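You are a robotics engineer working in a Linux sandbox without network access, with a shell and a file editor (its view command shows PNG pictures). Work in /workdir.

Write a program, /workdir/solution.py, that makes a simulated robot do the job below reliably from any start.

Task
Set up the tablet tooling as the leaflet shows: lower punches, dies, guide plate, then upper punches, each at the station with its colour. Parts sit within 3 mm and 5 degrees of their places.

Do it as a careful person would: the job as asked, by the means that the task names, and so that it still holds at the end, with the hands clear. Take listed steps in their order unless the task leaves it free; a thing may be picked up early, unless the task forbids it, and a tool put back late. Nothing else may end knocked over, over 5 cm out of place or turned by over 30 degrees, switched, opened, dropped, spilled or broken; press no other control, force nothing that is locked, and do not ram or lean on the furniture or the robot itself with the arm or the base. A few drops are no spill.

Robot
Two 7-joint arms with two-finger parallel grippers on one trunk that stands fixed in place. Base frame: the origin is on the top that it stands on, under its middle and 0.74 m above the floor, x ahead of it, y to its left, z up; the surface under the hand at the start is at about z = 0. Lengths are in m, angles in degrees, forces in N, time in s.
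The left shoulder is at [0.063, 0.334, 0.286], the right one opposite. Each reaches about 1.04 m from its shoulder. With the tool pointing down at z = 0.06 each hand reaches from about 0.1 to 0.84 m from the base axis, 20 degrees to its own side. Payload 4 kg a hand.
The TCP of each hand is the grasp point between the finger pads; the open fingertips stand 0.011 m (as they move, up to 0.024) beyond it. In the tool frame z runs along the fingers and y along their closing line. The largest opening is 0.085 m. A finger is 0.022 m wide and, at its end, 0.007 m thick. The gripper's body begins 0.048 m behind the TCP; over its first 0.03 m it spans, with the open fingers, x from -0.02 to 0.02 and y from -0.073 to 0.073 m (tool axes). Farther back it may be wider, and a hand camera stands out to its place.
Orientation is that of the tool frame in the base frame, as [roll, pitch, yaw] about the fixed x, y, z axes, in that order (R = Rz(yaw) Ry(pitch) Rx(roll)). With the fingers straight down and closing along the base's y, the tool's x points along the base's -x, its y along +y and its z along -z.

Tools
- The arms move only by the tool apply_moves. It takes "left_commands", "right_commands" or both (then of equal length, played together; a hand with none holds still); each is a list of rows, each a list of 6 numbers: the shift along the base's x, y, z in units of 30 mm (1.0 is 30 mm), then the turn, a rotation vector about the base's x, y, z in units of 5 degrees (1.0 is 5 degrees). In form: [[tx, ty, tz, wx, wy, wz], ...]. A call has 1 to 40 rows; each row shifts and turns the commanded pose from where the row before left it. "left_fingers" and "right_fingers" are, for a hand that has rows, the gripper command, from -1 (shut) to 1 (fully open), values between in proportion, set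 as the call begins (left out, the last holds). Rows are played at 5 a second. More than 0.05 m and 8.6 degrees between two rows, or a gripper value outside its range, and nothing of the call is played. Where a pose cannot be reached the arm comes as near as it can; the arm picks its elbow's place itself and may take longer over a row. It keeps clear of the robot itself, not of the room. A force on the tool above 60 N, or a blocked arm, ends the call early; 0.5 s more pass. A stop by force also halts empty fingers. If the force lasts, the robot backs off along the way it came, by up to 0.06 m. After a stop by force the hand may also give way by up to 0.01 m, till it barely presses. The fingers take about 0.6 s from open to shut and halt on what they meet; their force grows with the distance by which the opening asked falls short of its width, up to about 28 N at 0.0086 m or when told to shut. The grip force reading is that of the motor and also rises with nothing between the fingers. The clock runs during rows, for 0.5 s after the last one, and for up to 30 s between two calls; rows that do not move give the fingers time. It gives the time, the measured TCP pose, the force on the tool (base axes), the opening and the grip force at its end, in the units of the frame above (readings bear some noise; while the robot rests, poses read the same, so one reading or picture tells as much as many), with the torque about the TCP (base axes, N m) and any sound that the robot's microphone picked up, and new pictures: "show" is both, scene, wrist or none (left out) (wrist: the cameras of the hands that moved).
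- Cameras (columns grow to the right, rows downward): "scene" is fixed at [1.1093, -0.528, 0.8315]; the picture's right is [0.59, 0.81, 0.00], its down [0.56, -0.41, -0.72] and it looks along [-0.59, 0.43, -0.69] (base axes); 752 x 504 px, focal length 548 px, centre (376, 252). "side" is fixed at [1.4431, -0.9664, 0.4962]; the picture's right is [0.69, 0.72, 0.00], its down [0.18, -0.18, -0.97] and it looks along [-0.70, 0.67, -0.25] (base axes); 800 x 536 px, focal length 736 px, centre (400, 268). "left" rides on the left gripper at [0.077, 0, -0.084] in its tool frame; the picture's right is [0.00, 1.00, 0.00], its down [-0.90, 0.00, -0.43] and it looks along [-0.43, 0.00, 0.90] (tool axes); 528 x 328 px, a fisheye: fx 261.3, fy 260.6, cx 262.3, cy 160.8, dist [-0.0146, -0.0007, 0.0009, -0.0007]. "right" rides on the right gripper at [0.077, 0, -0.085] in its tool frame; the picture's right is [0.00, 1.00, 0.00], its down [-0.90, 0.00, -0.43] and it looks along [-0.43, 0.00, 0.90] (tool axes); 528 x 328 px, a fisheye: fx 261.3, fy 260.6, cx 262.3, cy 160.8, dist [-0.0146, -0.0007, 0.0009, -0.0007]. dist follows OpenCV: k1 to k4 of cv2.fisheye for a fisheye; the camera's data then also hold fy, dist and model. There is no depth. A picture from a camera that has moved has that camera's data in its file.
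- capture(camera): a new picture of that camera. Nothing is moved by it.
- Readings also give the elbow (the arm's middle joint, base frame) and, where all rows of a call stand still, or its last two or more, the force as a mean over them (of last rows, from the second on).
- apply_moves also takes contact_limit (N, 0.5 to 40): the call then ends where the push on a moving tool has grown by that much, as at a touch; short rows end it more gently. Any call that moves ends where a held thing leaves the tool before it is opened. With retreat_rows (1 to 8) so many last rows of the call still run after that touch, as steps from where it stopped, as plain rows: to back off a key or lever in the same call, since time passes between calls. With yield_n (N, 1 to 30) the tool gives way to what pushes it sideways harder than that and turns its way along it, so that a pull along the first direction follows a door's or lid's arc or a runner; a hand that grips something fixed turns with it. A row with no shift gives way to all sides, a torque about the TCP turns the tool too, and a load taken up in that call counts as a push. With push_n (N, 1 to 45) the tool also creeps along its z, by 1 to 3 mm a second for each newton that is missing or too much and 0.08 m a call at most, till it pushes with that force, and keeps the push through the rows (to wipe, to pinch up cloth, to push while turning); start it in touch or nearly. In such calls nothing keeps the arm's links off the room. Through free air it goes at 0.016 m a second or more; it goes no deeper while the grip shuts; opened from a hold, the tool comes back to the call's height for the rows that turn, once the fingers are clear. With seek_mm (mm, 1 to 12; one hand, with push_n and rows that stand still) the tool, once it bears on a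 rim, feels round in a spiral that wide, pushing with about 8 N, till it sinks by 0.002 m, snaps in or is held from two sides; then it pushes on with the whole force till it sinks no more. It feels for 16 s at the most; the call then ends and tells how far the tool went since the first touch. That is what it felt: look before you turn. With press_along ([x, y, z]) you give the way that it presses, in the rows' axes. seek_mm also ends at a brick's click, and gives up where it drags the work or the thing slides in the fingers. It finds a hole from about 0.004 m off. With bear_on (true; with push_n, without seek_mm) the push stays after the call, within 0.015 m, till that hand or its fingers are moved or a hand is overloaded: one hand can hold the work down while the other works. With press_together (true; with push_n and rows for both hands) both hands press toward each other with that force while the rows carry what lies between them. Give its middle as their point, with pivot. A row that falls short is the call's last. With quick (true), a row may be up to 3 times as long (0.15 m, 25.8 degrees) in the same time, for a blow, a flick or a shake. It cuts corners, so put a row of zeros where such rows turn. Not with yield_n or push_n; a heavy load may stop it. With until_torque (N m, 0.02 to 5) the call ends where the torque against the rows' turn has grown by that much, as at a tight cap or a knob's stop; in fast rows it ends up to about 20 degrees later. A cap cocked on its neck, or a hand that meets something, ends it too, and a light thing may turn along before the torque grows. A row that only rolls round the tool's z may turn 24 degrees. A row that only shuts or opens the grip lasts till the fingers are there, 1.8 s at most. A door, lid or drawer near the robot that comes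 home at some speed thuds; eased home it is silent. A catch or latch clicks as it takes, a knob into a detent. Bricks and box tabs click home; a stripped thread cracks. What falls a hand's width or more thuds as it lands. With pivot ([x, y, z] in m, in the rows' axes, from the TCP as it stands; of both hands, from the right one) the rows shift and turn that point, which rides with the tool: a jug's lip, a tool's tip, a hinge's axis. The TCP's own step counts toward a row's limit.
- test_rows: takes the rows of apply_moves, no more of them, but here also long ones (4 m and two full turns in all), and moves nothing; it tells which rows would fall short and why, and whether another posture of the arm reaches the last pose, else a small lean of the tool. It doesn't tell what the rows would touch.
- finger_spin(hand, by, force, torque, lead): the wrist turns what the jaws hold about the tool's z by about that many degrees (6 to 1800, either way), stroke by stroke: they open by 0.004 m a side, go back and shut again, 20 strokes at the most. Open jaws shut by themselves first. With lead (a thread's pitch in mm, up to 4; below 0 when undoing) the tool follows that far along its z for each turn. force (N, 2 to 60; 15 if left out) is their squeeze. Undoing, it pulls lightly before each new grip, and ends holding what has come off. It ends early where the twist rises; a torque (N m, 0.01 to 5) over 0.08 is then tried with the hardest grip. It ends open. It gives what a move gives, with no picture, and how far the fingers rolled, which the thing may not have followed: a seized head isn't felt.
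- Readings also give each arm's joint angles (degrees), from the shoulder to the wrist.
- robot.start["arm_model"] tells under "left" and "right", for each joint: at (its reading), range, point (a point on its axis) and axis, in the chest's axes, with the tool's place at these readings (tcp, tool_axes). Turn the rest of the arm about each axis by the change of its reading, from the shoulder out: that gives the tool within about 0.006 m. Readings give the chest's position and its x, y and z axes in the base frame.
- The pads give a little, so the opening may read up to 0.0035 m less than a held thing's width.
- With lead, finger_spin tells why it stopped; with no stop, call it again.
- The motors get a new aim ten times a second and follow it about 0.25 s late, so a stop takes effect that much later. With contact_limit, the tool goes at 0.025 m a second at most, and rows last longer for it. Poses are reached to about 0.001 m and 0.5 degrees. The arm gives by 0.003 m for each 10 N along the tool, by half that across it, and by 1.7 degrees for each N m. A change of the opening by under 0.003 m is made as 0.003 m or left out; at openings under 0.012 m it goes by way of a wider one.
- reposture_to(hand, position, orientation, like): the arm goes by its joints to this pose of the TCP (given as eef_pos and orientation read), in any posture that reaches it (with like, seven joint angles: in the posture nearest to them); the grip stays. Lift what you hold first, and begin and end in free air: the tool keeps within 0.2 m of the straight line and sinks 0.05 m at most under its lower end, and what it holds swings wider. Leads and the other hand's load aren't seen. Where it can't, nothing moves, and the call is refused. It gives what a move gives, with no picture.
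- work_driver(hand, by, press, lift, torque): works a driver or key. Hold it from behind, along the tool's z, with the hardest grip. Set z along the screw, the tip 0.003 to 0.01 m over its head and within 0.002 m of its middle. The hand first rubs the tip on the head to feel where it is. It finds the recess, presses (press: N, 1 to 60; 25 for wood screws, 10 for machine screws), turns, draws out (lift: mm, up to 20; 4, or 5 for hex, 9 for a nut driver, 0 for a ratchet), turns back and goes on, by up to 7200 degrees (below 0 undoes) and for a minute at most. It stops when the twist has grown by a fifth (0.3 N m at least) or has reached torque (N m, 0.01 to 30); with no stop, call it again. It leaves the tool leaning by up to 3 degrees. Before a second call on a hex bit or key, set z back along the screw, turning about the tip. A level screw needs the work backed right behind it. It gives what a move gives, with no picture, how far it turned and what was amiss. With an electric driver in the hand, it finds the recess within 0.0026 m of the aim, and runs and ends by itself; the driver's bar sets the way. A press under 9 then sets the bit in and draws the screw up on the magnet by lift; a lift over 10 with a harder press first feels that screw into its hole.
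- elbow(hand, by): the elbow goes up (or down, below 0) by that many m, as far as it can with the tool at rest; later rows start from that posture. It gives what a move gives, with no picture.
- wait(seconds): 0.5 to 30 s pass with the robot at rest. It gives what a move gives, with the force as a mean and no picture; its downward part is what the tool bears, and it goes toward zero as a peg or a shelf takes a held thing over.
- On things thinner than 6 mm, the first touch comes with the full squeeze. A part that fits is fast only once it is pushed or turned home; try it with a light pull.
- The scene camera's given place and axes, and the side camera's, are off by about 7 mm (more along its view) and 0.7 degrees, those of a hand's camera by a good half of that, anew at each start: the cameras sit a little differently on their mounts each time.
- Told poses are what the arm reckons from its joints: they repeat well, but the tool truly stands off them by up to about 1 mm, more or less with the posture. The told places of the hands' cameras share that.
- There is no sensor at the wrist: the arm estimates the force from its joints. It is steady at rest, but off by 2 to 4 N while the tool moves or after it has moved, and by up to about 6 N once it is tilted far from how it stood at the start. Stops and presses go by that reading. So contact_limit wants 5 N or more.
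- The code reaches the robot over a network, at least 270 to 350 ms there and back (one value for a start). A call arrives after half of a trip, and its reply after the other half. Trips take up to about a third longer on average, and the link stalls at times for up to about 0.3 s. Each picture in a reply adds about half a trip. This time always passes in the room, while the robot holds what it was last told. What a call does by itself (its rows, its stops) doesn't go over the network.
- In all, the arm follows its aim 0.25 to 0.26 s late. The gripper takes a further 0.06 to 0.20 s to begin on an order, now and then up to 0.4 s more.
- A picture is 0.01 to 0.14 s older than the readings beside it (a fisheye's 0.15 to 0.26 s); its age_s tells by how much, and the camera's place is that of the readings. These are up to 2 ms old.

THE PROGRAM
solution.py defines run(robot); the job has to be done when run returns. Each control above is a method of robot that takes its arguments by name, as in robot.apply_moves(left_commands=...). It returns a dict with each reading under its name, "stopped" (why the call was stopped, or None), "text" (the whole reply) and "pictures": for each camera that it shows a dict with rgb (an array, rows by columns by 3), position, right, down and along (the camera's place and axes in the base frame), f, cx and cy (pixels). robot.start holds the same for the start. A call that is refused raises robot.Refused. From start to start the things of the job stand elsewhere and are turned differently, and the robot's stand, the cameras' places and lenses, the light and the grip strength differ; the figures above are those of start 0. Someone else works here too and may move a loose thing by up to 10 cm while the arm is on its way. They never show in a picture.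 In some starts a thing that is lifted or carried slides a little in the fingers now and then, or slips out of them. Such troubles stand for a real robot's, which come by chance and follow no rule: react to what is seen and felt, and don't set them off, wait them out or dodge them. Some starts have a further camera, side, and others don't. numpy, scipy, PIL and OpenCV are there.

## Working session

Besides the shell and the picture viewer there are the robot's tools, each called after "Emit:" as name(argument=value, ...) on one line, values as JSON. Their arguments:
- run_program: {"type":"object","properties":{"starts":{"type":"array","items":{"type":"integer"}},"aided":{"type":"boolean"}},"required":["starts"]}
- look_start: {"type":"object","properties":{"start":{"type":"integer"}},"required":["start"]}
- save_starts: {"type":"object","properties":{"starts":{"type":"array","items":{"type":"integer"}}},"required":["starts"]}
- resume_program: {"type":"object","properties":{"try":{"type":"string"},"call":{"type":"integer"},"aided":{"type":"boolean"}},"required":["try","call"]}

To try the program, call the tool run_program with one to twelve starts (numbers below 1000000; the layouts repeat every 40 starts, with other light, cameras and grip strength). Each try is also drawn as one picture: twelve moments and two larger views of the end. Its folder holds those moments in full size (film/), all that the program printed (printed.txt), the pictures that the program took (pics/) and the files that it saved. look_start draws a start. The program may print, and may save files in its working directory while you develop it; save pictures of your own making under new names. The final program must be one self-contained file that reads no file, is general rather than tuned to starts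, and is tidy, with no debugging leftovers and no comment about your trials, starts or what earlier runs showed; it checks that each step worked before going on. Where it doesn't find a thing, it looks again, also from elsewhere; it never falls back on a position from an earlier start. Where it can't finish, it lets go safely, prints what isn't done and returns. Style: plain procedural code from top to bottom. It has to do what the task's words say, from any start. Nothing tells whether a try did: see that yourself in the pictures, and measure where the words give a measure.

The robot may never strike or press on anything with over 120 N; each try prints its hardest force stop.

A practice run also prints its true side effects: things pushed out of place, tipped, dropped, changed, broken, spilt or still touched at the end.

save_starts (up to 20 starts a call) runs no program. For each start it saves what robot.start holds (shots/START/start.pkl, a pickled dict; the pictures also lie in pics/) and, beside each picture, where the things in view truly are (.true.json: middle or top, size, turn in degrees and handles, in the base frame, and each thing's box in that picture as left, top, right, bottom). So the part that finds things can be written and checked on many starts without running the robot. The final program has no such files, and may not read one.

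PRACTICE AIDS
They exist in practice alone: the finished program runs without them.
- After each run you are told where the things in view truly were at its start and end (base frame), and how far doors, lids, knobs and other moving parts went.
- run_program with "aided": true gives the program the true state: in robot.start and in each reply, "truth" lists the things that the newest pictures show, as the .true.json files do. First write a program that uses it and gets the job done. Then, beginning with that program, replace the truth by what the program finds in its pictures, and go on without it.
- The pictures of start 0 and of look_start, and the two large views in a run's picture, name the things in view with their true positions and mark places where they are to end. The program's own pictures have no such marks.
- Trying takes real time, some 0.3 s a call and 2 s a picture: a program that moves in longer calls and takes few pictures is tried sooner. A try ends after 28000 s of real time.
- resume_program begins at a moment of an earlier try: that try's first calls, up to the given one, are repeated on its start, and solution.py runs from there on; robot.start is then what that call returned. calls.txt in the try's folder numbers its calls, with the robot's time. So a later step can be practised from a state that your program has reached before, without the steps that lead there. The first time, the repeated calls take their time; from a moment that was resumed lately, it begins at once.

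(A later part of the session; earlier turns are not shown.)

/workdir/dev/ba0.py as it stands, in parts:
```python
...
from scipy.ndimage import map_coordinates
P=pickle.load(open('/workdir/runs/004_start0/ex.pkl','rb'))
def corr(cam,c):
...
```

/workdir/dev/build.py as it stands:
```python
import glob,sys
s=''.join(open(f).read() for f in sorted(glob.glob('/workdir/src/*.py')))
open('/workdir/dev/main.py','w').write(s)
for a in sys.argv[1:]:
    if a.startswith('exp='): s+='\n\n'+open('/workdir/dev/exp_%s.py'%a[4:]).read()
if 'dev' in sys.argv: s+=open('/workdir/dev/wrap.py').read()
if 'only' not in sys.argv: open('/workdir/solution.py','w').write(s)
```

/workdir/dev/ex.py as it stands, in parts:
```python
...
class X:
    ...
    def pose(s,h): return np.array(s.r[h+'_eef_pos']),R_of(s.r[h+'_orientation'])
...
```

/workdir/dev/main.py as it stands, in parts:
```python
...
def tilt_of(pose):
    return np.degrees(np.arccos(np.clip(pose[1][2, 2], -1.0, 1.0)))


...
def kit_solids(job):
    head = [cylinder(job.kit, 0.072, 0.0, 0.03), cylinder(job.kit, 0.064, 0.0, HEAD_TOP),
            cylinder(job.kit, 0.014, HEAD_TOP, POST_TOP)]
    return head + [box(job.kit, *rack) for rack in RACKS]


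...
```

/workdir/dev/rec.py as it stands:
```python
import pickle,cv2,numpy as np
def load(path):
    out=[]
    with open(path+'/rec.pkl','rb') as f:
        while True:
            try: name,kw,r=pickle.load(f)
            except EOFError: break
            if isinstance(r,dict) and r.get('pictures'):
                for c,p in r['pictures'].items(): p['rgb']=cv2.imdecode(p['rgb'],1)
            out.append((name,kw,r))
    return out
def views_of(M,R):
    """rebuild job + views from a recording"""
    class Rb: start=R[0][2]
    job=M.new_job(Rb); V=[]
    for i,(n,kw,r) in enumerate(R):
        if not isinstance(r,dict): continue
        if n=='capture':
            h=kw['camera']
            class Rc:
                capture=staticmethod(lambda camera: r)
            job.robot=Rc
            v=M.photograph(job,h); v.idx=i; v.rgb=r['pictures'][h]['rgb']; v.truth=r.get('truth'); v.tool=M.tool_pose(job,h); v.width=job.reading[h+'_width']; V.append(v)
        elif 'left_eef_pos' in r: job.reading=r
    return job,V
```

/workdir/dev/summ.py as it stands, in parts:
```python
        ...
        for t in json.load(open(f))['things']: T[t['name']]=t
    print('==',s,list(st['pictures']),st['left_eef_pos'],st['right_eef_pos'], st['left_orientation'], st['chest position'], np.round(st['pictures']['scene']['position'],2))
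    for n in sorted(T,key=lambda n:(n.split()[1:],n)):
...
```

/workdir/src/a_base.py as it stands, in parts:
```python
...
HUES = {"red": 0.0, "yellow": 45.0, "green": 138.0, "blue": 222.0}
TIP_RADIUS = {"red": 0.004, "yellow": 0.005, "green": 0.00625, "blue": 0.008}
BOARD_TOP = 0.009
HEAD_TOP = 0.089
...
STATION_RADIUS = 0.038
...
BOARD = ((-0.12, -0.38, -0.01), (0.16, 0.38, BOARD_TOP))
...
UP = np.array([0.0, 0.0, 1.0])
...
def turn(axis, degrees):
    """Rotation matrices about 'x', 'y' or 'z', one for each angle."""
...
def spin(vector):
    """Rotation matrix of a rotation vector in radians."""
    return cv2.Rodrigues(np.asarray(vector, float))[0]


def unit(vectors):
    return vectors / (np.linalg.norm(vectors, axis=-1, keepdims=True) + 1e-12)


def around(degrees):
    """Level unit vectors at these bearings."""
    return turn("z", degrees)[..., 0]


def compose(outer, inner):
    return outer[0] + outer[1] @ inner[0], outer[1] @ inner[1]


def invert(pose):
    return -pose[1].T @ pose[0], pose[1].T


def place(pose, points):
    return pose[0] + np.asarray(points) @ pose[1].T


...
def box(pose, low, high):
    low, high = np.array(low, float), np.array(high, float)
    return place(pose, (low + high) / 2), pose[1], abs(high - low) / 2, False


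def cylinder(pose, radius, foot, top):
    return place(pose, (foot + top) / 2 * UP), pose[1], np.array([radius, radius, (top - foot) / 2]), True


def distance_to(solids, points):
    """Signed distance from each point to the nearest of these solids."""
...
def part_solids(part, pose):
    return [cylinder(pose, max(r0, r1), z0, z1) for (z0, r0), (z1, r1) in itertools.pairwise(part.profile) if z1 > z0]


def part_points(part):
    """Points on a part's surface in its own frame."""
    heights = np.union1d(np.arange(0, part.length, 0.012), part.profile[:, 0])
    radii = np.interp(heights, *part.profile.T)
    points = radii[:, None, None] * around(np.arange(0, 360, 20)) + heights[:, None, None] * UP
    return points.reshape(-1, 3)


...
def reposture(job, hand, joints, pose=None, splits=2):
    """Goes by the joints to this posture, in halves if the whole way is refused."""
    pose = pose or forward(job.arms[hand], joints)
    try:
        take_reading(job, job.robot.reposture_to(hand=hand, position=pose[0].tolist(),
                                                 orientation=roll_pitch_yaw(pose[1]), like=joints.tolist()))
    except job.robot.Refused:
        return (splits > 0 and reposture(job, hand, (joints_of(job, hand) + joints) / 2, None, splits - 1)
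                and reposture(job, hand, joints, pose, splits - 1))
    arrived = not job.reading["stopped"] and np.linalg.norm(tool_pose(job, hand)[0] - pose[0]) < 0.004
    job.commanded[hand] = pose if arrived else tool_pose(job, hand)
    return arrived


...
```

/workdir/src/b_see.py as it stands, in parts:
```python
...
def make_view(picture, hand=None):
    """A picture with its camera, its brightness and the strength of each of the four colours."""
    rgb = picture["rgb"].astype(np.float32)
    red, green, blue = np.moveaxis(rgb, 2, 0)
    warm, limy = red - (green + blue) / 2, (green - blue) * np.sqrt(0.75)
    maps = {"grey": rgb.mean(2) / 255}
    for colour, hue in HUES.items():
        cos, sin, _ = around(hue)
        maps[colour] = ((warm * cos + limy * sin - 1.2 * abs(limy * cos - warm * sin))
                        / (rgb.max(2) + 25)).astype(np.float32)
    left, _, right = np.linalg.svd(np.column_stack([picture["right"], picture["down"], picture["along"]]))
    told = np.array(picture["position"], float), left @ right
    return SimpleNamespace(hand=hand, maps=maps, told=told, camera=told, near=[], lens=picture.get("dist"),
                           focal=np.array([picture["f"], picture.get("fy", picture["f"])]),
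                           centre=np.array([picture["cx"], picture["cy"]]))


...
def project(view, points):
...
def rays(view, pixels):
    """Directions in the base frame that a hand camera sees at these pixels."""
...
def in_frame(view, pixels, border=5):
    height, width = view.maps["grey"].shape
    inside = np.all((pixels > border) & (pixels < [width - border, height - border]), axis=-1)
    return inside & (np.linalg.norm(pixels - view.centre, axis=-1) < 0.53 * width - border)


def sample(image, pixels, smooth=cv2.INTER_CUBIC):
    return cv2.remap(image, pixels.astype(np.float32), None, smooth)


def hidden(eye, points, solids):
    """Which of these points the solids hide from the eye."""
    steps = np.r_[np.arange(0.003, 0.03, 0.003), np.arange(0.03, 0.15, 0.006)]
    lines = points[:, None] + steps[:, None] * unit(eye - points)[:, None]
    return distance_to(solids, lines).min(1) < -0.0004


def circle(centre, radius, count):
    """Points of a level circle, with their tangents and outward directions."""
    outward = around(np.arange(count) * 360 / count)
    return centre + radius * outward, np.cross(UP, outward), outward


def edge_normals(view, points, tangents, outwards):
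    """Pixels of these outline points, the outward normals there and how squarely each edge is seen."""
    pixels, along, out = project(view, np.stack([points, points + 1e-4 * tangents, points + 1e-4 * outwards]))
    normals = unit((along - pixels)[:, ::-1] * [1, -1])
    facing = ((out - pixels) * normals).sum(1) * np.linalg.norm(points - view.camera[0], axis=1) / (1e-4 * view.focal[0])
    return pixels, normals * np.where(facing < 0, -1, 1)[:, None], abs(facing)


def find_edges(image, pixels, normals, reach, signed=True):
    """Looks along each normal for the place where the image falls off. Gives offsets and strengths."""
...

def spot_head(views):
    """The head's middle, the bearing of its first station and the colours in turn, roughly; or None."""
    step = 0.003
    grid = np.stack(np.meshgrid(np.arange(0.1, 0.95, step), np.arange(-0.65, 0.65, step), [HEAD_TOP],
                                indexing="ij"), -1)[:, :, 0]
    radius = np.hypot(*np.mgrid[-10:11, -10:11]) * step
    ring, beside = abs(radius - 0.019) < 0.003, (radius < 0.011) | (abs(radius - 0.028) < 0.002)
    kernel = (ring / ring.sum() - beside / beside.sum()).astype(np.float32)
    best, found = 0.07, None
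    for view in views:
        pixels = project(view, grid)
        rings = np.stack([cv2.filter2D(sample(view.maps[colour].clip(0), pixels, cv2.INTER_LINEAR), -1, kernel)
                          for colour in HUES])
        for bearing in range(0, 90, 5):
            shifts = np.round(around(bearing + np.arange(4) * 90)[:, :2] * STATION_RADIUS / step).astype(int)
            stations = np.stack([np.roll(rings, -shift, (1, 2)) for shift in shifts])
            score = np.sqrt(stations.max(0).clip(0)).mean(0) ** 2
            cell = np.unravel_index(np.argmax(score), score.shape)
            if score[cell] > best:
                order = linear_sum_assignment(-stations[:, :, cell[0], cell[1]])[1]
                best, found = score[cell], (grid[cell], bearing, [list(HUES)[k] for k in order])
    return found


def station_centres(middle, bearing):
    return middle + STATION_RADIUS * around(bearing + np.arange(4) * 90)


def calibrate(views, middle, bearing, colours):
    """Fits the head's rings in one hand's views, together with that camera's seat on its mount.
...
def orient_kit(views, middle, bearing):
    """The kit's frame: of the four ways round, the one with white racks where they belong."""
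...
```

Emit:
run_program(starts=[1,2,9,20,21,22,23,36,39,31], aided=true)

```text
start 1: the program ran to its end; ended at 257 s after 119 calls; force stops 0; side effects: none; picture: runs/008_start1/film.png
truly, at the start (base frame, m): red lower punch middle [0.595, -0.175, 0.044], turned 90.0 degrees; red die middle [0.475, -0.103, 0.02], turned 90.0 degrees; red upper punch middle [0.435, 0.448, 0.02], turned -18.0 degrees; yellow lower punch middle [0.656, -0.021, 0.044], turned -25.0 degrees; yellow die middle [0.505, -0.266, 0.016], turned 44.0 degrees; yellow upper punch middle [0.432, 0.375, 0.057], turned 6.0 degrees; green lower punch middle [0.595, -0.309, 0.035], turned -93.0 degrees; green die middle [0.457, -0.03, 0.02], turned 9.0 degrees; green upper punch middle [0.51, 0.279, 0.057], turned 85.0 degrees; blue lower punch middle [0.657, -0.097, 0.044], turned -131.0 degrees; blue die middle [0.507, -0.165, 0.02], turned 99.0 degrees; blue upper punch middle [0.556, 0.422, 0.057], turned 73.0 degrees; punch guide plate middle [0.652, 0.343, 0.028], turned 13.0 degrees; tooling leaflet middle [0.229, 0.041, 0.133], turned 89.0 degrees; tooling head middle [0.515, 0.125, 0.074], turned 90.0 degrees; tooling kit board middle [0.535, 0.125, 0.028], turned 90.0 degrees
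truly, at the end (base frame, m): red lower punch middle [0.595, -0.175, 0.044], turned 90.0 degrees; red die middle [0.475, -0.103, 0.02], turned 90.0 degrees; red upper punch middle [0.435, 0.448, 0.02], turned -18.0 degrees; yellow lower punch middle [0.656, -0.021, 0.044], turned -25.0 degrees; yellow die middle [0.505, -0.266, 0.016], turned 44.0 degrees; yellow upper punch middle [0.432, 0.375, 0.057], turned 6.0 degrees; green lower punch middle [0.595, -0.309, 0.035], turned -93.0 degrees; green die middle [0.457, -0.03, 0.02], turned 9.0 degrees; green upper punch middle [0.51, 0.279, 0.057], turned 85.0 degrees; blue lower punch middle [0.657, -0.097, 0.044], turned -131.0 degrees; blue die middle [0.507, -0.165, 0.02], turned 99.0 degrees; blue upper punch middle [0.556, 0.422, 0.057], turned 73.0 degrees; punch guide plate middle [0.652, 0.343, 0.028], turned 13.0 degrees
{'left': [514.1, 124.2, 90.3], 'right': [514.9, 124.7, 87.5]}
real 209 cpu 8

start 2: the program ran to its end; ended at 256 s after 113 calls; force stops 0; side effects: none; picture: runs/008_start2/film.png
truly, at the start (base frame, m): red lower punch middle [0.572, -0.106, 0.044], turned 121.0 degrees; red die middle [0.525, -0.053, 0.02], turned 90.0 degrees; red upper punch middle [0.482, 0.557, 0.018], turned -178.0 degrees; yellow lower punch middle [0.698, -0.031, 0.044], turned 177.0 degrees; yellow die middle [0.525, -0.169, 0.02], turned 90.0 degrees; yellow upper punch middle [0.525, 0.4, 0.057], turned 90.0 degrees; green lower punch middle [0.707, -0.153, 0.044], turned -141.0 degrees; green die middle [0.489, 0.014, 0.02], turned 90.0 degrees; green upper punch middle [0.515, 0.31, 0.057], turned 132.0 degrees; blue lower punch middle [0.585, -0.051, 0.044], turned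 -37.0 degrees; blue die middle [0.499, -0.122, 0.02], turned 7.0 degrees; blue upper punch middle [0.525, 0.455, 0.057], turned 90.0 degrees; punch guide plate middle [0.734, 0.416, 0.027], turned 31.0 degrees; tooling leaflet middle [0.242, 0.205, 0.133], turned 91.0 degrees; tooling head middle [0.565, 0.175, 0.074], turned 90.0 degrees; tooling kit board middle [0.585, 0.175, 0.028], turned 90.0 degrees
truly, at the end (base frame, m): red lower punch middle [0.572, -0.106, 0.044], turned 121.0 degrees; red die middle [0.525, -0.053, 0.02], turned 90.0 degrees; red upper punch middle [0.482, 0.557, 0.018], turned -178.0 degrees; yellow lower punch middle [0.698, -0.031, 0.044], turned 177.0 degrees; yellow die middle [0.59, -0.15, 0.02], turned 88.0 degrees; yellow upper punch middle [0.525, 0.4, 0.057], turned 90.0 degrees; green lower punch middle [0.707, -0.153, 0.044], turned -141.0 degrees; green die middle [0.489, 0.014, 0.02], turned 90.0 degrees; green upper punch middle [0.515, 0.31, 0.057], turned 132.0 degrees; blue lower punch middle [0.585, -0.051, 0.044], turned -37.0 degrees; blue die middle [0.499, -0.122, 0.02], turned 7.0 degrees; blue upper punch middle [0.525, 0.455, 0.057], turned 90.0 degrees; punch guide plate middle [0.734, 0.416, 0.027], turned 31.0 degrees
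{'left': [565.5, 175.2, 88.4], 'right': [565.5, 174.9, 88.8]}
real 206 cpu 7

start 9: the program ran to its end; ended at 238 s after 111 calls; force stops 0; side effects: none; picture: runs/008_start9/film.png
truly, at the start (base frame, m): red lower punch middle [0.679, -0.253, 0.044], turned -155.0 degrees; red die middle [0.525, -0.153, 0.02], turned 90.0 degrees; red upper punch middle [0.602, 0.422, 0.02], turned 94.0 degrees; yellow lower punch middle [0.67, -0.085, 0.044], turned -179.0 degrees; yellow die middle [0.637, -0.355, 0.011], turned -158.0 degrees; yellow upper punch middle [0.525, 0.3, 0.057], turned 90.0 degrees; green lower punch middle [0.762, -0.277, 0.009], turned -90.0 degrees; green die middle [0.576, -0.134, 0.02], turned 174.0 degrees; green upper punch middle [0.486, 0.252, 0.057], turned 43.0 degrees; blue lower punch middle [0.769, -0.156, 0.009], turned -91.0 degrees; blue die middle [0.563, -0.206, 0.02], turned 154.0 degrees; blue upper punch middle [0.584, 0.363, 0.057], turned -135.0 degrees; punch guide plate middle [0.683, 0.286, 0.028], turned 86.0 degrees; tooling head middle [0.565, 0.075, 0.074], turned 90.0 degrees; tooling leaflet middle [0.254, 0.008, 0.133], turned 71.0 degrees; tooling kit board middle [0.585, 0.075, 0.028], turned 90.0 degrees
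truly, at the end (base frame, m): red lower punch middle [0.679, -0.253, 0.044], turned -155.0 degrees; red die middle [0.525, -0.153, 0.02], turned 90.0 degrees; red upper punch middle [0.602, 0.422, 0.02], turned 94.0 degrees; yellow lower punch middle [0.67, -0.085, 0.044], turned -179.0 degrees; yellow die middle [0.637, -0.355, 0.011], turned -158.0 degrees; yellow upper punch middle [0.525, 0.3, 0.057], turned 90.0 degrees; green lower punch middle [0.762, -0.277, 0.009], turned -90.0 degrees; green die middle [0.576, -0.134, 0.02], turned 174.0 degrees; green upper punch middle [0.486, 0.252, 0.057], turned 43.0 degrees; blue lower punch middle [0.769, -0.156, 0.009], turned -91.0 degrees; blue die middle [0.563, -0.206, 0.02], turned 154.0 degrees; blue upper punch middle [0.584, 0.363, 0.057], turned -135.0 degrees; punch guide plate middle [0.683, 0.286, 0.028], turned 86.0 degrees
{'left': [564.9, 74.4, 90.0], 'right': [566.2, 74.1, 88.2]}
real 193 cpu 8

start 20: the program ran to its end; ended at 239 s after 111 calls; force stops 0; side effects: none; picture: runs/008_start20/film.png
truly, at the start (base frame, m): red lower punch middle [0.645, -0.225, 0.044], turned 90.0 degrees; red die middle [0.602, -0.119, 0.02], turned 156.0 degrees; red upper punch middle [0.582, 0.472, 0.017], turned 53.0 degrees; yellow lower punch middle [0.683, -0.088, 0.044], turned 140.0 degrees; yellow die middle [0.491, -0.272, 0.02], turned 138.0 degrees; yellow upper punch middle [0.48, 0.278, 0.057], turned 148.0 degrees; green lower punch middle [0.689, -0.248, 0.044], turned 118.0 degrees; green die middle [0.493, -0.076, 0.02], turned -168.0 degrees; green upper punch middle [0.525, 0.245, 0.057], turned 90.0 degrees; blue lower punch middle [0.761, -0.146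, 0.009], turned 93.0 degrees; blue die middle [0.525, -0.211, 0.02], turned 90.0 degrees; blue upper punch middle [0.589, 0.393, 0.057], turned -3.0 degrees; punch guide plate middle [0.695, 0.251, 0.028], turned 20.0 degrees; tooling leaflet middle [0.279, -0.029, 0.133], turned 83.0 degrees; tooling head middle [0.565, 0.075, 0.074], turned 90.0 degrees
truly, at the end (base frame, m): red lower punch middle [0.645, -0.225, 0.044], turned 90.0 degrees; red die middle [0.602, -0.119, 0.02], turned 156.0 degrees; red upper punch middle [0.582, 0.472, 0.017], turned 53.0 degrees; yellow lower punch middle [0.683, -0.088, 0.044], turned 140.0 degrees; yellow die middle [0.491, -0.272, 0.02], turned 138.0 degrees; yellow upper punch middle [0.48, 0.278, 0.057], turned 148.0 degrees; green lower punch middle [0.689, -0.248, 0.044], turned 118.0 degrees; green die middle [0.493, -0.076, 0.02], turned -168.0 degrees; green upper punch middle [0.525, 0.245, 0.057], turned 90.0 degrees; blue lower punch middle [0.761, -0.146, 0.009], turned 93.0 degrees; blue die middle [0.525, -0.211, 0.02], turned 90.0 degrees; blue upper punch middle [0.589, 0.393, 0.057], turned -3.0 degrees; punch guide plate middle [0.695, 0.251, 0.028], turned 20.0 degrees
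{'left': [564.7, 74.6, 90.1], 'right': [564.7, 74.5, 89.1]}
real 195 cpu 8

start 21: the program ran to its end; ended at 236 s after 107 calls; force stops 0; side effects: none; picture: runs/008_start21/film.png
truly, at the start (base frame, m): red lower punch middle [0.555, -0.153, 0.044], turned -66.0 degrees; red die middle [0.437, -0.099, 0.02], turned -37.0 degrees; red upper punch middle [0.52, 0.436, 0.019], turned 155.0 degrees; yellow lower punch middle [0.637, -0.03, 0.044], turned -68.0 degrees; yellow die middle [0.515, -0.242, 0.02], turned -144.0 degrees; yellow upper punch middle [0.562, 0.352, 0.019], turned 111.0 degrees; green lower punch middle [0.531, -0.194, 0.044], turned -79.0 degrees; green die middle [0.49, -0.025, 0.02], turned 176.0 degrees; green upper punch middle [0.47, 0.251, 0.057], turned -72.0 degrees; blue lower punch middle [0.539, -0.093, 0.044], turned 176.0 degrees; blue die middle [0.472, -0.153, 0.02], turned 178.0 degrees; blue upper punch middle [0.475, 0.405, 0.057], turned 90.0 degrees; punch guide plate middle [0.688, 0.366, 0.026], turned -65.0 degrees; tooling leaflet middle [0.229, 0.041, 0.133], turned 99.0 degrees; tooling head middle [0.515, 0.125, 0.074], turned 90.0 degrees
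truly, at the end (base frame, m): red lower punch middle [0.555, -0.153, 0.044], turned -66.0 degrees; red die middle [0.437, -0.099, 0.02], turned -37.0 degrees; red upper punch middle [0.52, 0.436, 0.019], turned 155.0 degrees; yellow lower punch middle [0.637, -0.03, 0.044], turned -68.0 degrees; yellow die middle [0.515, -0.242, 0.02], turned -144.0 degrees; yellow upper punch middle [0.562, 0.352, 0.019], turned 111.0 degrees; green lower punch middle [0.531, -0.194, 0.044], turned -79.0 degrees; green die middle [0.49, -0.025, 0.02], turned 176.0 degrees; green upper punch middle [0.47, 0.251, 0.057], turned -72.0 degrees; blue lower punch middle [0.539, -0.093, 0.044], turned 176.0 degrees; blue die middle [0.472, -0.153, 0.02], turned 178.0 degrees; blue upper punch middle [0.475, 0.405, 0.057], turned 90.0 degrees; punch guide plate middle [0.688, 0.366, 0.026], turned -65.0 degrees
{'left': [514.3, 125.8, 89.0], 'right': [516.2, 125.3, 88.5]}
real 187 cpu 7

start 22: the program ran to its end; ended at 259 s after 112 calls; force stops 0; side effects: none; picture: runs/008_start22/film.png
truly, at the start (base frame, m): red lower punch middle [0.716, -0.144, 0.044], turned 55.0 degrees; red die middle [0.525, -0.053, 0.02], turned 90.0 degrees; red upper punch middle [0.494, 0.556, 0.018], turned 169.0 degrees; yellow lower punch middle [0.76, -0.038, 0.009], turned 90.0 degrees; yellow die middle [0.5, -0.214, 0.016], turned -166.0 degrees; yellow upper punch middle [0.525, 0.4, 0.057], turned 90.0 degrees; green lower punch middle [0.693, -0.251, 0.035], turned -93.0 degrees; green die middle [0.533, 0.001, 0.02], turned 110.0 degrees; green upper punch middle [0.496, 0.284, 0.057], turned -65.0 degrees; blue lower punch middle [0.645, -0.075, 0.044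], turned 90.0 degrees; blue die middle [0.572, -0.091, 0.02], turned 14.0 degrees; blue upper punch middle [0.594, 0.438, 0.057], turned -107.0 degrees; punch guide plate middle [0.611, 0.34, 0.028], turned -175.0 degrees; tooling leaflet middle [0.312, 0.21, 0.133], turned 93.0 degrees; tooling head middle [0.565, 0.175, 0.074], turned 90.0 degrees
truly, at the end (base frame, m): red lower punch middle [0.716, -0.144, 0.044], turned 55.0 degrees; red die middle [0.525, -0.053, 0.02], turned 90.0 degrees; red upper punch middle [0.494, 0.556, 0.018], turned 169.0 degrees; yellow lower punch middle [0.76, -0.038, 0.009], turned 90.0 degrees; yellow die middle [0.5, -0.214, 0.016], turned -166.0 degrees; yellow upper punch middle [0.525, 0.4, 0.057], turned 90.0 degrees; green lower punch middle [0.693, -0.251, 0.035], turned -93.0 degrees; green die middle [0.533, 0.001, 0.02], turned 110.0 degrees; green upper punch middle [0.496, 0.284, 0.057], turned -65.0 degrees; blue lower punch middle [0.645, -0.075, 0.044], turned 90.0 degrees; blue die middle [0.572, -0.091, 0.02], turned 14.0 degrees; blue upper punch middle [0.594, 0.438, 0.057], turned -107.0 degrees; punch guide plate middle [0.611, 0.34, 0.028], turned -175.0 degrees; tooling leaflet middle [0.312, 0.21, 0.133], turned 93.0 degrees
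{'left': [564.8, 175.1, 89.0], 'right': [565.0, 175.3, 88.0]}
real 207 cpu 7

start 23: the program ran to its end; ended at 238 s after 111 calls; force stops 0; side effects: none; picture: runs/008_start23/film.png
truly, at the start (base frame, m): red lower punch middle [0.761, -0.263, 0.009], turned -97.0 degrees; red die middle [0.525, -0.203, 0.02], turned 90.0 degrees; red upper punch middle [0.489, 0.388, 0.018], turned 166.0 degrees; yellow lower punch middle [0.572, -0.14, 0.044], turned 51.0 degrees; yellow die middle [0.523, -0.339, 0.02], turned 57.0 degrees; yellow upper punch middle [0.557, 0.292, 0.057], turned -5.0 degrees; green lower punch middle [0.761, -0.326, 0.009], turned 78.0 degrees; green die middle [0.507, -0.153, 0.02], turned -37.0 degrees; green upper punch middle [0.496, 0.153, 0.057], turned 163.0 degrees; blue lower punch middle [0.678, -0.173, 0.044], turned -24.0 degrees; blue die middle [0.525, -0.261, 0.02], turned 90.0 degrees; blue upper punch middle [0.481, 0.321, 0.057], turned -36.0 degrees; punch guide plate middle [0.703, 0.239, 0.028], turned -116.0 degrees; tooling head middle [0.565, 0.025, 0.074], turned 90.0 degrees; tooling kit board middle [0.585, 0.025, 0.028], turned 90.0 degrees; tooling leaflet middle [0.313, 0.137, 0.133], turned 86.0 degrees
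truly, at the end (base frame, m): red lower punch middle [0.761, -0.263, 0.009], turned -97.0 degrees; red die middle [0.525, -0.203, 0.02], turned 90.0 degrees; red upper punch middle [0.489, 0.388, 0.018], turned 166.0 degrees; yellow lower punch middle [0.572, -0.14, 0.044], turned 51.0 degrees; yellow die middle [0.523, -0.339, 0.02], turned 57.0 degrees; yellow upper punch middle [0.557, 0.292, 0.057], turned -5.0 degrees; green lower punch middle [0.761, -0.326, 0.009], turned 78.0 degrees; green die middle [0.507, -0.153, 0.02], turned -37.0 degrees; green upper punch middle [0.496, 0.153, 0.057], turned 163.0 degrees; blue lower punch middle [0.678, -0.173, 0.044], turned -24.0 degrees; blue die middle [0.525, -0.261, 0.02], turned 90.0 degrees; blue upper punch middle [0.481, 0.321, 0.057], turned -36.0 degrees; punch guide plate middle [0.703, 0.239, 0.028], turned -116.0 degrees
{'left': [564.9, 25.2, 90.2], 'right': [564.3, 24.2, 90.7]}
real 197 cpu 8

start 36: the program ran to its end; ended at 250 s after 112 calls; force stops 0; side effects: none; picture: runs/008_start36/film.png
truly, at the start (base frame, m): red lower punch middle [0.709, -0.239, 0.044], turned 66.0 degrees; red die middle [0.574, -0.14, 0.02], turned 168.0 degrees; red upper punch middle [0.484, 0.42, 0.019], turned -2.0 degrees; yellow lower punch middle [0.702, -0.139, 0.044], turned 40.0 degrees; yellow die middle [0.439, -0.34, 0.011], turned 67.0 degrees; yellow upper punch middle [0.445, 0.316, 0.018], turned 128.0 degrees; green lower punch middle [0.726, -0.353, 0.035], turned 72.0 degrees; green die middle [0.491, -0.086, 0.02], turned 111.0 degrees; green upper punch middle [0.555, 0.189, 0.057], turned -110.0 degrees; blue lower punch middle [0.645, -0.175, 0.044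], turned 90.0 degrees; blue die middle [0.488, -0.189, 0.02], turned 55.0 degrees; blue upper punch middle [0.589, 0.374, 0.057], turned 162.0 degrees; punch guide plate middle [0.698, 0.278, 0.028], turned -68.0 degrees; tooling leaflet middle [0.244, -0.012, 0.133], turned 102.0 degrees; tooling head middle [0.565, 0.075, 0.074], turned 90.0 degrees
truly, at the end (base frame, m): red lower punch middle [0.709, -0.239, 0.044], turned 66.0 degrees; red die middle [0.574, -0.14, 0.02], turned 168.0 degrees; red upper punch middle [0.484, 0.42, 0.019], turned -2.0 degrees; yellow lower punch middle [0.702, -0.139, 0.044], turned 40.0 degrees; yellow die middle [0.43, -0.406, 0.011], turned 67.0 degrees; yellow upper punch middle [0.445, 0.316, 0.018], turned 128.0 degrees; green lower punch middle [0.726, -0.353, 0.035], turned 72.0 degrees; green die middle [0.491, -0.086, 0.02], turned 111.0 degrees; green upper punch middle [0.555, 0.189, 0.057], turned -110.0 degrees; blue lower punch middle [0.645, -0.175, 0.044], turned 90.0 degrees; blue die middle [0.488, -0.189, 0.02], turned 55.0 degrees; blue upper punch middle [0.589, 0.374, 0.057], turned 162.0 degrees; punch guide plate middle [0.698, 0.278, 0.028], turned -68.0 degrees
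{'left': [564.8, 75.0, 89.7], 'right': [565.9, 75.6, 89.9]}
real 201 cpu 8

start 39: the program ran to its end; ended at 258 s after 116 calls; force stops 0; side effects: none; picture: runs/008_start39/film.png
truly, at the start (base frame, m): red lower punch middle [0.757, -0.127, 0.044], turned 135.0 degrees; red die middle [0.621, -0.161, 0.02], turned 135.0 degrees; red upper punch middle [0.223, 0.237, 0.057], turned 135.0 degrees; yellow lower punch middle [0.597, -0.038, 0.044], turned -161.0 degrees; yellow die middle [0.732, -0.251, 0.02], turned 80.0 degrees; yellow upper punch middle [0.301, 0.159, 0.057], turned 135.0 degrees; green lower punch middle [0.792, -0.163, 0.044], turned 135.0 degrees; green die middle [0.572, -0.094, 0.02], turned 165.0 degrees; green upper punch middle [0.368, 0.057, 0.057], turned -103.0 degrees; blue lower punch middle [0.677, -0.128, 0.044], turned -115.0 degrees; blue die middle [0.696, -0.178, 0.02], turned -7.0 degrees; blue upper punch middle [0.247, 0.153, 0.057], turned 56.0 degrees; punch guide plate middle [0.496, 0.259, 0.027], turned 13.0 degrees; tooling leaflet middle [0.262, -0.187, 0.133], turned 129.0 degrees; tooling head middle [0.488, 0.028, 0.074], turned 135.0 degrees; tooling kit board middle [0.502, 0.042, 0.028], turned 135.0 degrees
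truly, at the end (base frame, m): red lower punch middle [0.757, -0.127, 0.044], turned 135.0 degrees; red die middle [0.621, -0.161, 0.02], turned 135.0 degrees; red upper punch middle [0.223, 0.237, 0.057], turned 135.0 degrees; yellow lower punch middle [0.597, -0.038, 0.044], turned -161.0 degrees; yellow die middle [0.732, -0.251, 0.02], turned 80.0 degrees; yellow upper punch middle [0.301, 0.159, 0.057], turned 135.0 degrees; green lower punch middle [0.792, -0.163, 0.044], turned 135.0 degrees; green die middle [0.572, -0.094, 0.02], turned 165.0 degrees; green upper punch middle [0.368, 0.057, 0.057], turned -103.0 degrees; blue lower punch middle [0.677, -0.128, 0.044], turned -115.0 degrees; blue die middle [0.629, -0.233, 0.02], turned 3.0 degrees; blue upper punch middle [0.247, 0.153, 0.057], turned 56.0 degrees; punch guide plate middle [0.496, 0.259, 0.027], turned 13.0 degrees
{'left': [487.9, 28.4, 90.2], 'right': [487.5, 28.7, 88.8]}
real 215 cpu 9

start 31: the program ran to its end; ended at 243 s after 109 calls; force stops 0; side effects: none; picture: runs/008_start31/film.png
truly, at the start (base frame, m): red lower punch middle [0.645, -0.275, 0.044], turned 90.0 degrees; red die middle [0.575, -0.189, 0.02], turned 4.0 degrees; red upper punch middle [0.501, 0.394, 0.057], turned 131.0 degrees; yellow lower punch middle [0.62, -0.113, 0.044], turned -163.0 degrees; yellow die middle [0.499, -0.335, 0.02], turned 69.0 degrees; yellow upper punch middle [0.486, 0.303, 0.057], turned -154.0 degrees; green lower punch middle [0.711, -0.301, 0.044], turned 40.0 degrees; green die middle [0.488, -0.123, 0.02], turned -49.0 degrees; green upper punch middle [0.525, 0.195, 0.057], turned 90.0 degrees; blue lower punch middle [0.771, -0.203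, 0.009], turned 91.0 degrees; blue die middle [0.579, -0.262, 0.02], turned 156.0 degrees; blue upper punch middle [0.576, 0.372, 0.057], turned 165.0 degrees; punch guide plate middle [0.678, 0.211, 0.028], turned -148.0 degrees; tooling leaflet middle [0.244, 0.0, 0.133], turned 107.0 degrees; tooling head middle [0.565, 0.025, 0.074], turned 90.0 degrees; tooling kit board middle [0.585, 0.025, 0.028], turned 90.0 degrees
truly, at the end (base frame, m): red lower punch middle [0.645, -0.275, 0.044], turned 90.0 degrees; red die middle [0.575, -0.189, 0.02], turned 4.0 degrees; red upper punch middle [0.501, 0.394, 0.057], turned 131.0 degrees; yellow lower punch middle [0.62, -0.113, 0.044], turned -163.0 degrees; yellow die middle [0.499, -0.335, 0.02], turned 69.0 degrees; yellow upper punch middle [0.486, 0.303, 0.057], turned -154.0 degrees; green lower punch middle [0.711, -0.301, 0.044], turned 40.0 degrees; green die middle [0.488, -0.123, 0.02], turned -49.0 degrees; green upper punch middle [0.525, 0.195, 0.057], turned 90.0 degrees; blue lower punch middle [0.771, -0.203, 0.009], turned 91.0 degrees; blue die middle [0.579, -0.262, 0.02], turned 156.0 degrees; blue upper punch middle [0.576, 0.372, 0.057], turned 165.0 degrees; punch guide plate middle [0.678, 0.211, 0.028], turned -148.0 degrees
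{'left': [565.7, 25.3, 89.3], 'right': [565.1, 25.1, 88.6]}
real 198 cpu 8
```

```bash
cd /workdir && python3 - <<'EOF'
p='/workdir/src/b_see.py'; s=open(p).read()
old=s[s.index("def spot_head(views):"):s.index("def station_centres")]
new='''def spot_square(views, height, colours, ring, beside, without=()):
    """Finds four marks that stand like the stations at this height. Each has the colour at the radii of
    ring and lacks it at those of beside. Gives the match, their middle, the first one's bearing and their colours."""
    step = 0.003
    grid = np.stack(np.meshgrid(np.arange(0.05, 0.95, step), np.arange(-0.7, 0.75, step), [height],
                                indexing="ij"), -1)[:, :, 0]
    radius = np.hypot(*np.mgrid[-10:11, -10:11]) * step
    ring, beside = (sum((low <= radius) & (radius < high) for low, high in radii) for radii in (ring, beside))
    kernel = (ring / ring.sum() - beside / beside.sum()).astype(np.float32)
    allowed = distance_to(without, grid) > 0.03
    best = 0.0, None, None, None
    for view in views:
        pixels = project(view, grid)
        marks = np.stack([cv2.filter2D(sample(view.maps[colour].clip(0), pixels, cv2.INTER_LINEAR), -1, kernel)
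                          * in_frame(view, pixels, 14) for colour in colours])
        for bearing in range(0, 90, 5):
            shifts = np.round(around(bearing + np.arange(4) * 90)[:, :2] * STATION_RADIUS / step).astype(int)
            corners = np.stack([np.roll(marks, -shift, (1, 2)) for shift in shifts])
            match = np.sqrt(corners.max(0).clip(0)).mean(0) ** 2 * allowed
            cell = np.unravel_index(np.argmax(match), match.shape)
            if match[cell] > best[0]:
                order = linear_sum_assignment(-corners[:, :, cell[0], cell[1]])[1]
                best = match[cell], grid[cell], bearing, [colours[k] for k in order]
    return best


def spot_head(views):
    """The head's middle, the bearing of its first station and the colours in turn, roughly; or None."""
    match, *found = spot_square(views, HEAD_TOP, list(HUES), [(0.016, 0.022)], [(0, 0.011), (0.026, 0.03)])
    return found if match > 0.07 else None


'''
s=s.replace(old,new)
s=s.replace('''    maps = {"grey": rgb.mean(2) / 255}
''','''    maps = {"grey": rgb.mean(2) / 255, "black": 0.4 * np.log(275 / (rgb.max(2) + 20))}
''')
open(p,'w').write(s)
p='/workdir/src/a_base.py'; s=open(p).read()
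s=s.replace('''    return [cylinder(pose, max(r0, r1), z0, z1) for (z0, r0), (z1, r1) in itertools.pairwise(part.profile) if z1 > z0]
''','''    return [cylinder(pose, *piece) for piece in part.bulk]
''')
s=s.replace('''    heights = np.union1d(np.arange(0, part.length, 0.012), part.profile[:, 0])
    radii = np.interp(heights, *part.profile.T)
    points = radii[:, None, None] * around(np.arange(0, 360, 20)) + heights[:, None, None] * UP
    return points.reshape(-1, 3)
''','''    return np.vstack([radius * around(np.arange(0, 360, 20)) + height * UP for radius, foot, top in part.bulk
                      for height in np.linspace(foot, top, 2 + int((top - foot) / 0.012))])
''')
open(p,'w').write(s)
EOF
cat > src/c_parts.py <<'EOF'
# ---------------------------------------------------------------------------- the parts

def make_part(kind, colour):
    """A part's shape. The section runs round it from the middle of its foot to the middle of its top, in rows of
    height, radius (mm) and whether the stretch that follows is coloured; bulk is the same as a few cylinders."""
    tip = TIP_RADIUS.get(colour, 0) * 1000
    section, bulk, band = {
        "lower punch": ([(0, 0, 0), (0, 9.5, 0), (21, 9.9, 1), (40, 9.9, 0), (46, 9.5, 0), (52, tip, 0),
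                         (70, tip, 0), (70, 0, 0)], [(9.8, 0, 49), (tip, 49, 70)], 30.5),
        "die": ([(0, 0, 0), (0, 15, 0), (5, 15.3, 1), (17, 15.3, 0), (22, 15, 0), (22, 14, 1), (22, 10.7, 0),
                 (22, 0, 0)], [(15, 0, 22)], 16),
        "guide plate": ([(0, 0, 0), (0, 56, 0), (14, 56, 0), (14, 16, 1), (38, 16, 1), (38, 0, 0)],
                        [(56, 0, 14), (16, 14, 38)], 14),
        "upper punch": ([(0, 0, 0), (0, tip, 0), (17, tip, 0), (24, 9.5, 0), (57, 9.9, 1), (74, 9.9, 0),
                         (78, 9.5, 0), (83, 8, 0), (87, 8, 0), (87, 12.5, 0), (95, 12.5, 0), (95, 7.5, 1), (95, 0, 0)],
                        [(tip, 0, 20), (9.8, 20, 87), (12.5, 87, 95)], 65.5)}[kind]
    section = np.array(section, float)
    return SimpleNamespace(kind=kind, colour=colour, name=kind if colour == "black" else f"{colour} {kind}",
                           section=section[:, :2] / 1000, painted=section[:-1, 2] > 0, bulk=np.array(bulk) / 1000,
                           length=section[-1, 0] / 1000, band=band / 1000 * UP, pose=None, seated=False)


def outline(part, eye):
    """The edges that a part shows to this eye, in its own frame. Gives their points, their tangents (as long as
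    the piece of edge), their outward directions, and the width of the colour that ends there (0 at bare metal)."""
    stretch = np.diff(part.section, axis=0)
    lengths, (rise, spread) = np.linalg.norm(stretch, axis=1), unit(stretch).T
    widths = lengths * part.painted
    pieces = []
    for k, (height, radius) in enumerate(part.section[1:-1]):
        rim, tangents, radial = circle(height * UP, radius, 12 + int(radius * 1200))
        below, above = (((rise[j] * radial - spread[j] * UP) * (eye - rim)).sum(1) > 0 for j in (k, k + 1))
        convex = spread[k] * rise[k + 1] - rise[k] * spread[k + 1] > 0.3
        for j, i, front, beyond in ((k, k + 1, below, above), (k + 1, k, above, below)):
            shown = front & np.where(beyond, widths[j] > 0 and not widths[i], convex)
            outward = (i - j) * (spread[j] * radial + rise[j] * UP)
            pieces.append((rim[shown], tangents[shown] * 2 * np.pi * radius / len(rim), outward[shown], widths[j]))
    for j in np.flatnonzero(rise > 0.5):
        count = int(lengths[j] / 0.003) + 1
        heights, radii = (part.section[j] + (np.arange(count)[:, None] + 0.5) / count * stretch[j]).T
        cosine = (radii[0] + spread[j] / rise[j] * (eye[2] - heights[0])) / (np.hypot(*eye[:2]) + 1e-9)
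        for side in (-1, 1) if abs(cosine) < 0.95 else ():
            radial = around(np.degrees(np.arctan2(eye[1], eye[0]) + side * np.arccos(cosine)))
            points = radii[:, None] * radial + heights[:, None] * UP
            pieces.append((points, 0 * points + (stretch[j, 1] * radial + stretch[j, 0] * UP) / count,
                           0 * points + rise[j] * radial - spread[j] * UP, radii[0] * part.painted[j]))
    if part.kind == "guide plate":
        for hole in station_centres(part.section[2, 0] * UP, 0):
            rim, tangents, radial = circle(hole, 0.0102, 24)
            shown = radial @ unit(eye - hole) > -0.2
            pieces.append((rim[shown], tangents[shown] * 0.0027, radial[shown], 0.01))
    points, tangents, outwards = (np.vstack(column) for column in list(zip(*pieces))[:3])
    widths = np.concatenate([np.full(len(piece[0]), piece[3]) for piece in pieces])
    lines = points[:, None] + np.arange(0.002, 0.08, 0.003)[:, None] * unit(eye - points)[:, None]
    body = np.interp(lines[..., 2], *part.section[1:-1].T, left=0, right=0)
    free = np.all(np.hypot(lines[..., 0], lines[..., 1]) > body - 0.0005, axis=1)
    return points[free], tangents[free], outwards[free], widths[free]


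def trace(part, pose, view, solids, reach):
    """Looks in one view, within this reach in metres, for the edges of a part at this pose."""
    eye = view.camera[0]
    local, tangents, outwards, widths = outline(part, place(invert(pose), eye))
    points, tangents = place(pose, local), tangents @ pose[1].T
    pixels, normals, facing = edge_normals(view, points, unit(tangents), outwards @ pose[1].T)
    scale = view.focal[0] / np.linalg.norm(place(pose, part.band) - eye)
    shown = in_frame(view, pixels) & ((widths == 0) | (widths * facing * scale > 2.0))
    shown[shown] = ~hidden(eye, points[shown], solids + view.near)
    coloured = widths > 0
    offsets, found = np.zeros(len(local)), np.zeros(len(local), bool)
    for chosen, image, least, signed in ((coloured, part.colour, 0.08, True), (~coloured, "grey", 0.03, False)):
        offsets_here, strength = find_edges(view.maps[image], pixels, normals, np.clip(reach * scale, 1.5, 12), signed)
        offsets[chosen], found[chosen] = offsets_here[chosen], strength[chosen] > least
    length = np.linalg.norm(project(view, points + tangents) - pixels, axis=1) * shown
    return SimpleNamespace(view=view, local=local, target=pixels + offsets[:, None] * normals, normals=normals,
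                           coloured=coloured, length=length, found=found & shown, slack=0.5 + 0.0005 * scale,
                           offsets=offsets)


def support(traces):
    """The shares of the coloured edges and of the metal edges that were met, and the length of coloured edge in view."""
    shares = []
    for coloured in (True, False):
        length = sum(t.length[t.coloured == coloured].sum() for t in traces)
        met = sum((t.length * t.found * np.exp(-0.5 * (t.offsets / t.slack) ** 2))[t.coloured == coloured].sum()
                  for t in traces)
        shares.append((met / (length + 10), length))
    return shares[0][0], shares[1][0], shares[0][1]


def fit_part(part, start, views, solids, doubt, reaches=(0.006, 0.003, 0.0015), frame=np.eye(3)):
    """Moves a part from this pose to where its edges lie in the views. Doubt is how far it may shift along
    and turn about the frame's axes. Gives the pose and its support."""
    pivot = place(start, part.band)
    doubt = np.r_[doubt[:3], np.radians(doubt[3:])]

    def moved(change):
        rotation = spin(frame @ (change * doubt)[3:]) @ start[1]
        return pivot + frame @ (change * doubt)[:3] - rotation @ part.band, rotation

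    change = np.zeros(6)
    for reach in reaches:
        traces = [trace(part, moved(change), view, solids, reach) for view in views]
        for _ in range(3):
            poses = [moved(change + step) for step in np.vstack([np.zeros(6), 0.01 * np.eye(6)])]
            normal, gradient = np.eye(6), change.copy()
            for t in traces:
                pixels = project(t.view, np.stack([place(pose, t.local[t.found]) for pose in poses]))
                misses = ((pixels - t.target[t.found]) * t.normals[t.found]).sum(2)
                slopes = (misses[1:] - misses[0]) / 0.01
                weights = (t.length * np.where(t.coloured, 0.5, 0.15))[t.found] / t.slack ** 2
                weights = weights / (1 + (misses[0] / (t.slack * reach / 0.002)) ** 2)
                normal += slopes * weights @ slopes.T
                gradient += slopes * weights @ misses[0]
            change = change - np.linalg.solve(normal, gradient)
    return moved(change), support([trace(part, moved(change), view, solids, 0.002) for view in views])


def colour_spots(job, views, colour):
    """Places off the head where patches of this colour from two or more views meet, the best supported first."""
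    eyes, sights, owners = [], [], []
    for number, view in enumerate(views):
        mask = cv2.morphologyEx((view.maps[colour] > 0.2).astype(np.uint8), cv2.MORPH_CLOSE, np.ones((5, 5), np.uint8))
        _, _, stats, middles = cv2.connectedComponentsWithStats(mask)
        for sight in rays(view, middles[1:][(stats[1:, 4] > 8) & (stats[1:, 2:4].max(1) < 130)]):
            if sight[2] < -0.3:
                eyes.append(view.camera[0])
                sights.append(sight)
                owners.append(number)
    if not eyes:
        return []
    eyes, sights, owners = np.array(eyes), np.array(sights), np.array(owners)
    heights = np.arange(0.006, 0.11, 0.003)[:, None]
    points = (eyes + ((heights - eyes[:, 2]) / sights[:, 2])[..., None] * sights).reshape(-1, 3)
    local = place(invert(job.kit), points)
    points = points[(np.hypot(local[:, 0], local[:, 1]) > 0.078) & (local[:, 0] > -0.3 + 1.3 * local[:, 2])
                    & (abs(local[:, :2]) < [0.4, 0.65]).all(1)]
    gaps = ((points ** 2).sum(1)[:, None] - 2 * points @ eyes.T + (eyes ** 2).sum(1)
            - (points @ sights.T - (eyes * sights).sum(1)) ** 2)
    votes = np.exp(-gaps / (2 * 0.006 ** 2)).astype(np.float32)
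    spots = []
    while len(points) and len(spots) < 9:
        total = sum(votes[:, owners == number].max(1) for number in set(owners))
        best = np.argmax(total)
        if total[best] < 1.45:
            break
        spots.append(points[best])
        votes[:, votes[best] > 0.3] = 0
    return spots


def views_of(point, views, count=5):
    """The nearest views that have this point in the open."""
    views = [view for view in views if in_frame(view, project(view, point), 12)
             and not hidden(view.camera[0], point[None], view.near)[0]]
    return sorted(views, key=lambda view: np.linalg.norm(view.camera[0] - point))[:count]


def guesses(job, part, spot):
    """Poses in which a part might be if its colour shows at this spot."""
    floor = BOARD_TOP * (distance_to([box(job.kit, *BOARD)], spot[None] * [1, 1, 0])[0] < 0)
    poses = []
    if -0.015 < spot[2] - floor - part.band[2] < (0.04 if part.kind == "upper punch" else 0.02):
        poses.append((spot * [1, 1, 0] + floor * UP, np.eye(3)))
    if spot[2] < 0.045:
        for tilt, step in ((30, 60), (90, 30)) if part.kind == "die" else ((90, 15),):
            poses += [(spot - rotation @ part.band, rotation)
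                      for rotation in turn("z", np.arange(0, 360, step)) @ turn("y", tilt)]
    return poses


def match_part(job, part, spot, views, solids):
    """The best fit of a part round this spot, as its merit and its pose."""
    poses = guesses(job, part, spot)
    rough = [fit_part(part, pose, views[:3], [], (0.006,) * 3 + (6,) * 3, (0.006,)) for pose in poses]
    rough.sort(key=lambda fit: -merit(fit[1]))
    fits = [fit_part(part, pose, views, solids, (0.006,) * 3 + (10,) * 3, (0.005, 0.003, 0.0015)) for pose, _ in rough[:3]]
    return max(((merit(shares), pose, shares) for pose, shares in fits), key=lambda fit: fit[0], default=(0.0, None, None))


def merit(shares):
    return 0.6 * shares[0] + 0.4 * shares[1]


EOF
python3 dev/build.py only && cat > dev/data.py <<'EOF'
import sys; sys.path.insert(0,'/workdir/dev')
from rec import *; import main as M
import glob,os
np.set_printoptions(precision=2,suppress=True,linewidth=170)
def loose(t): return ('punch' in t['name'] or 'die' in t['name']) and 'basket' not in t['name']
def get(p):
    """calibrated job, survey views, close views"""
    R=load(p); job,V=views_of(M,R)
    hands=[v.hand for v in V]; i=hands.index('right'); j=hands.index('left',i) if 'left' in hands[i:] else len(V)
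    S=V[:j]; cache=p+'/cal.pkl'
    if os.path.exists(cache): C=pickle.load(open(cache,'rb'))
    else:
        C={}
        for h in M.HANDS:
            W=[v for v in S if v.hand==h]; f=M.spot_head(W[:5]); C[h]=M.calibrate(W,*f)+(f[2],)
        pickle.dump(C,open(cache,'wb'))
    for v in V: v.camera=M.compose(v.told,C[v.hand][0])
    for h in M.HANDS:
        job.mount[h]=C[h][0]; job.stations[h]=dict(zip(C[h][4],M.station_centres(C[h][1],C[h][2])),middle=C[h][1])
    job.kit=M.orient_kit(S,C['right'][1],C['right'][2])
    T={t['name']:t for t in R[0][2]['truth']}
    for v in V:
        if v in S:
            for t in v.truth: T.setdefault(t['name'],t)
    return job,S,V[j:],{n.replace('punch guide','guide'):t for n,t in T.items() if loose(t)}
EOF
python3 - <<'EOF'
import sys; sys.path.insert(0,'/workdir/dev')
from rec import *
import glob
for p in ['008_start2','008_start36','008_start39']:
    R=load('/workdir/runs/'+p); last={}
    for i,(n,kw,r) in enumerate(R):
        if isinstance(r,dict):
            for t in r.get('truth') or []:
                if t['name'] in last and np.linalg.norm(np.subtract(last[t['name']][0],t['centre']))>0.003:
                    print(p,t['name'],last[t['name']],i,t['centre'])
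                    for k in range(last[t['name']][1]-3,i+1):
                        if R[k][0]=='reposture_to': print('   ',k,R[k][2]['clock'],R[k][2]['right_eef_pos'],R[k][2]['left_eef_pos'])
                last[t['name']]=(t['centre'],i)
EOF
```

```text
008_start2 yellow die ([0.525, -0.169, 0.02], 86) 87 [0.59, -0.15, 0.02]
    84 201.5 [0.6927, -0.0604, 0.104] [0.3781, 0.4986, 0.3995]
    86 204.4 [0.6526, -0.1244, 0.1465] [0.3782, 0.4985, 0.3994]
    87 206.8 [0.5403, -0.1947, 0.0803] [0.3781, 0.4986, 0.3994]
008_start36 yellow die ([0.439, -0.34, 0.011], 89) 90 [0.43, -0.406, 0.011]
    87 199.4 [0.6611, -0.2539, 0.1371] [0.378, 0.4994, 0.4001]
    88 202.3 [0.4691, -0.3404, 0.072] [0.378, 0.4993, 0.4001]
    90 206.9 [0.454, -0.3662, 0.0715] [0.378, 0.4993, 0.4001]
008_start39 blue die ([0.696, -0.178, 0.02], 112) 113 [0.629, -0.233, 0.02]
    110 242.8 [0.7099, -0.1627, 0.1601] [0.3786, 0.499, 0.4001]
    111 244.2 [0.711, -0.2044, 0.0798] [0.3786, 0.4991, 0.4001]
    113 248.9 [0.6808, -0.2041, 0.0804] [0.3785, 0.4992, 0.4001]
```

```bash
cd /workdir && cat > dev/t_spots.py <<'EOF'
from data import *
import time
for p in sys.argv[1:]:
    job,S,C,T=get(p); print(p)
    solids=M.kit_solids(job)
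    t0=time.time()
    pl=M.spot_square(S,0.023,['black']*4,[(0,0.008)],[(0.012,0.017)],solids)
    t=T['guide plate']; print(' plate %.2f'%pl[0],(pl[1]-t['centre'])*1e3,pl[2],t['yaw']%90,t['tilt'],'%.1fs'%(time.time()-t0))
    for c in M.HUES:
        t0=time.time(); spots=M.colour_spots(job,S,c); print(' ',c,len(spots),'%.1fs'%(time.time()-t0))
        for s in spots:
            d={n:np.linalg.norm(s-t['centre']) for n,t in T.items() if n.startswith(c)}; n=min(d,key=d.get)
            line='   %-22s'%(n+' %d'%T[n]['tilt'] if d[n]<0.05 else '-')+str(np.round(s*1e3).astype(int))
            W=M.views_of(s,S); t0=time.time()
            for k in ('lower punch','die','upper punch'):
                part=M.make_part(k,c); m,pose,sh=M.match_part(job,part,s,W,solids)
                if pose is None: line+=' | %s -'%k[:3]; continue
                line+=' | %s %.2f (%.2f %.2f %d)'%(k[:3],m,*sh)
                if d[n]<0.05 and k in n: line+=' e'+str(np.round((M.place(pose,part.length/2*M.UP)-T[n]['centre'])*1e3,1))+' t%.0f'%M.tilt_of(pose)
            print(line,'%.1fs'%(time.time()-t0))
EOF
cd dev && python3 t_spots.py ../runs/008_start1
```

```text
Traceback (most recent call last):
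  File "/workdir/dev/t_spots.py", line 4, in <module>
    job,S,C,T=get(p); print(p)
              ~~~^^^
  File "/workdir/dev/data.py", line 8, in get
    R=load(p); job,V=views_of(M,R)
                     ~~~~~~~~^^^^^
  File "/workdir/dev/rec.py", line 23, in views_of
    v=M.photograph(job,h); v.idx=i; v.rgb=r['pictures'][h]['rgb']; v.truth=r.get('truth'); v.tool=M.tool_pose(job,h); v.width=job.reading[h+'_width']; V.append(v)
  File "/workdir/dev/main.py", line 398, in photograph
    view.camera = compose(view.told, job.mount[hand])
                                     ~~~~~~~~~^^^^^^
KeyError: 'scene'
```

```bash
cd /workdir/dev && sed -i "s/        if n=='capture':/        if n=='capture' and kw['camera'] in M.HANDS:/" rec.py && export OMP_NUM_THREADS=1 OPENBLAS_NUM_THREADS=1 && python3 t_spots.py ../runs/008_start1
```

```text
Traceback (most recent call last):
  File "/workdir/dev/t_spots.py", line 4, in <module>
    job,S,C,T=get(p); print(p)
              ~~~^^^
  File "/workdir/dev/data.py", line 23, in get
    if v in S:
       ^^^^^^
ValueError: The truth value of an array with more than one element is ambiguous. Use a.any() or a.all()
```

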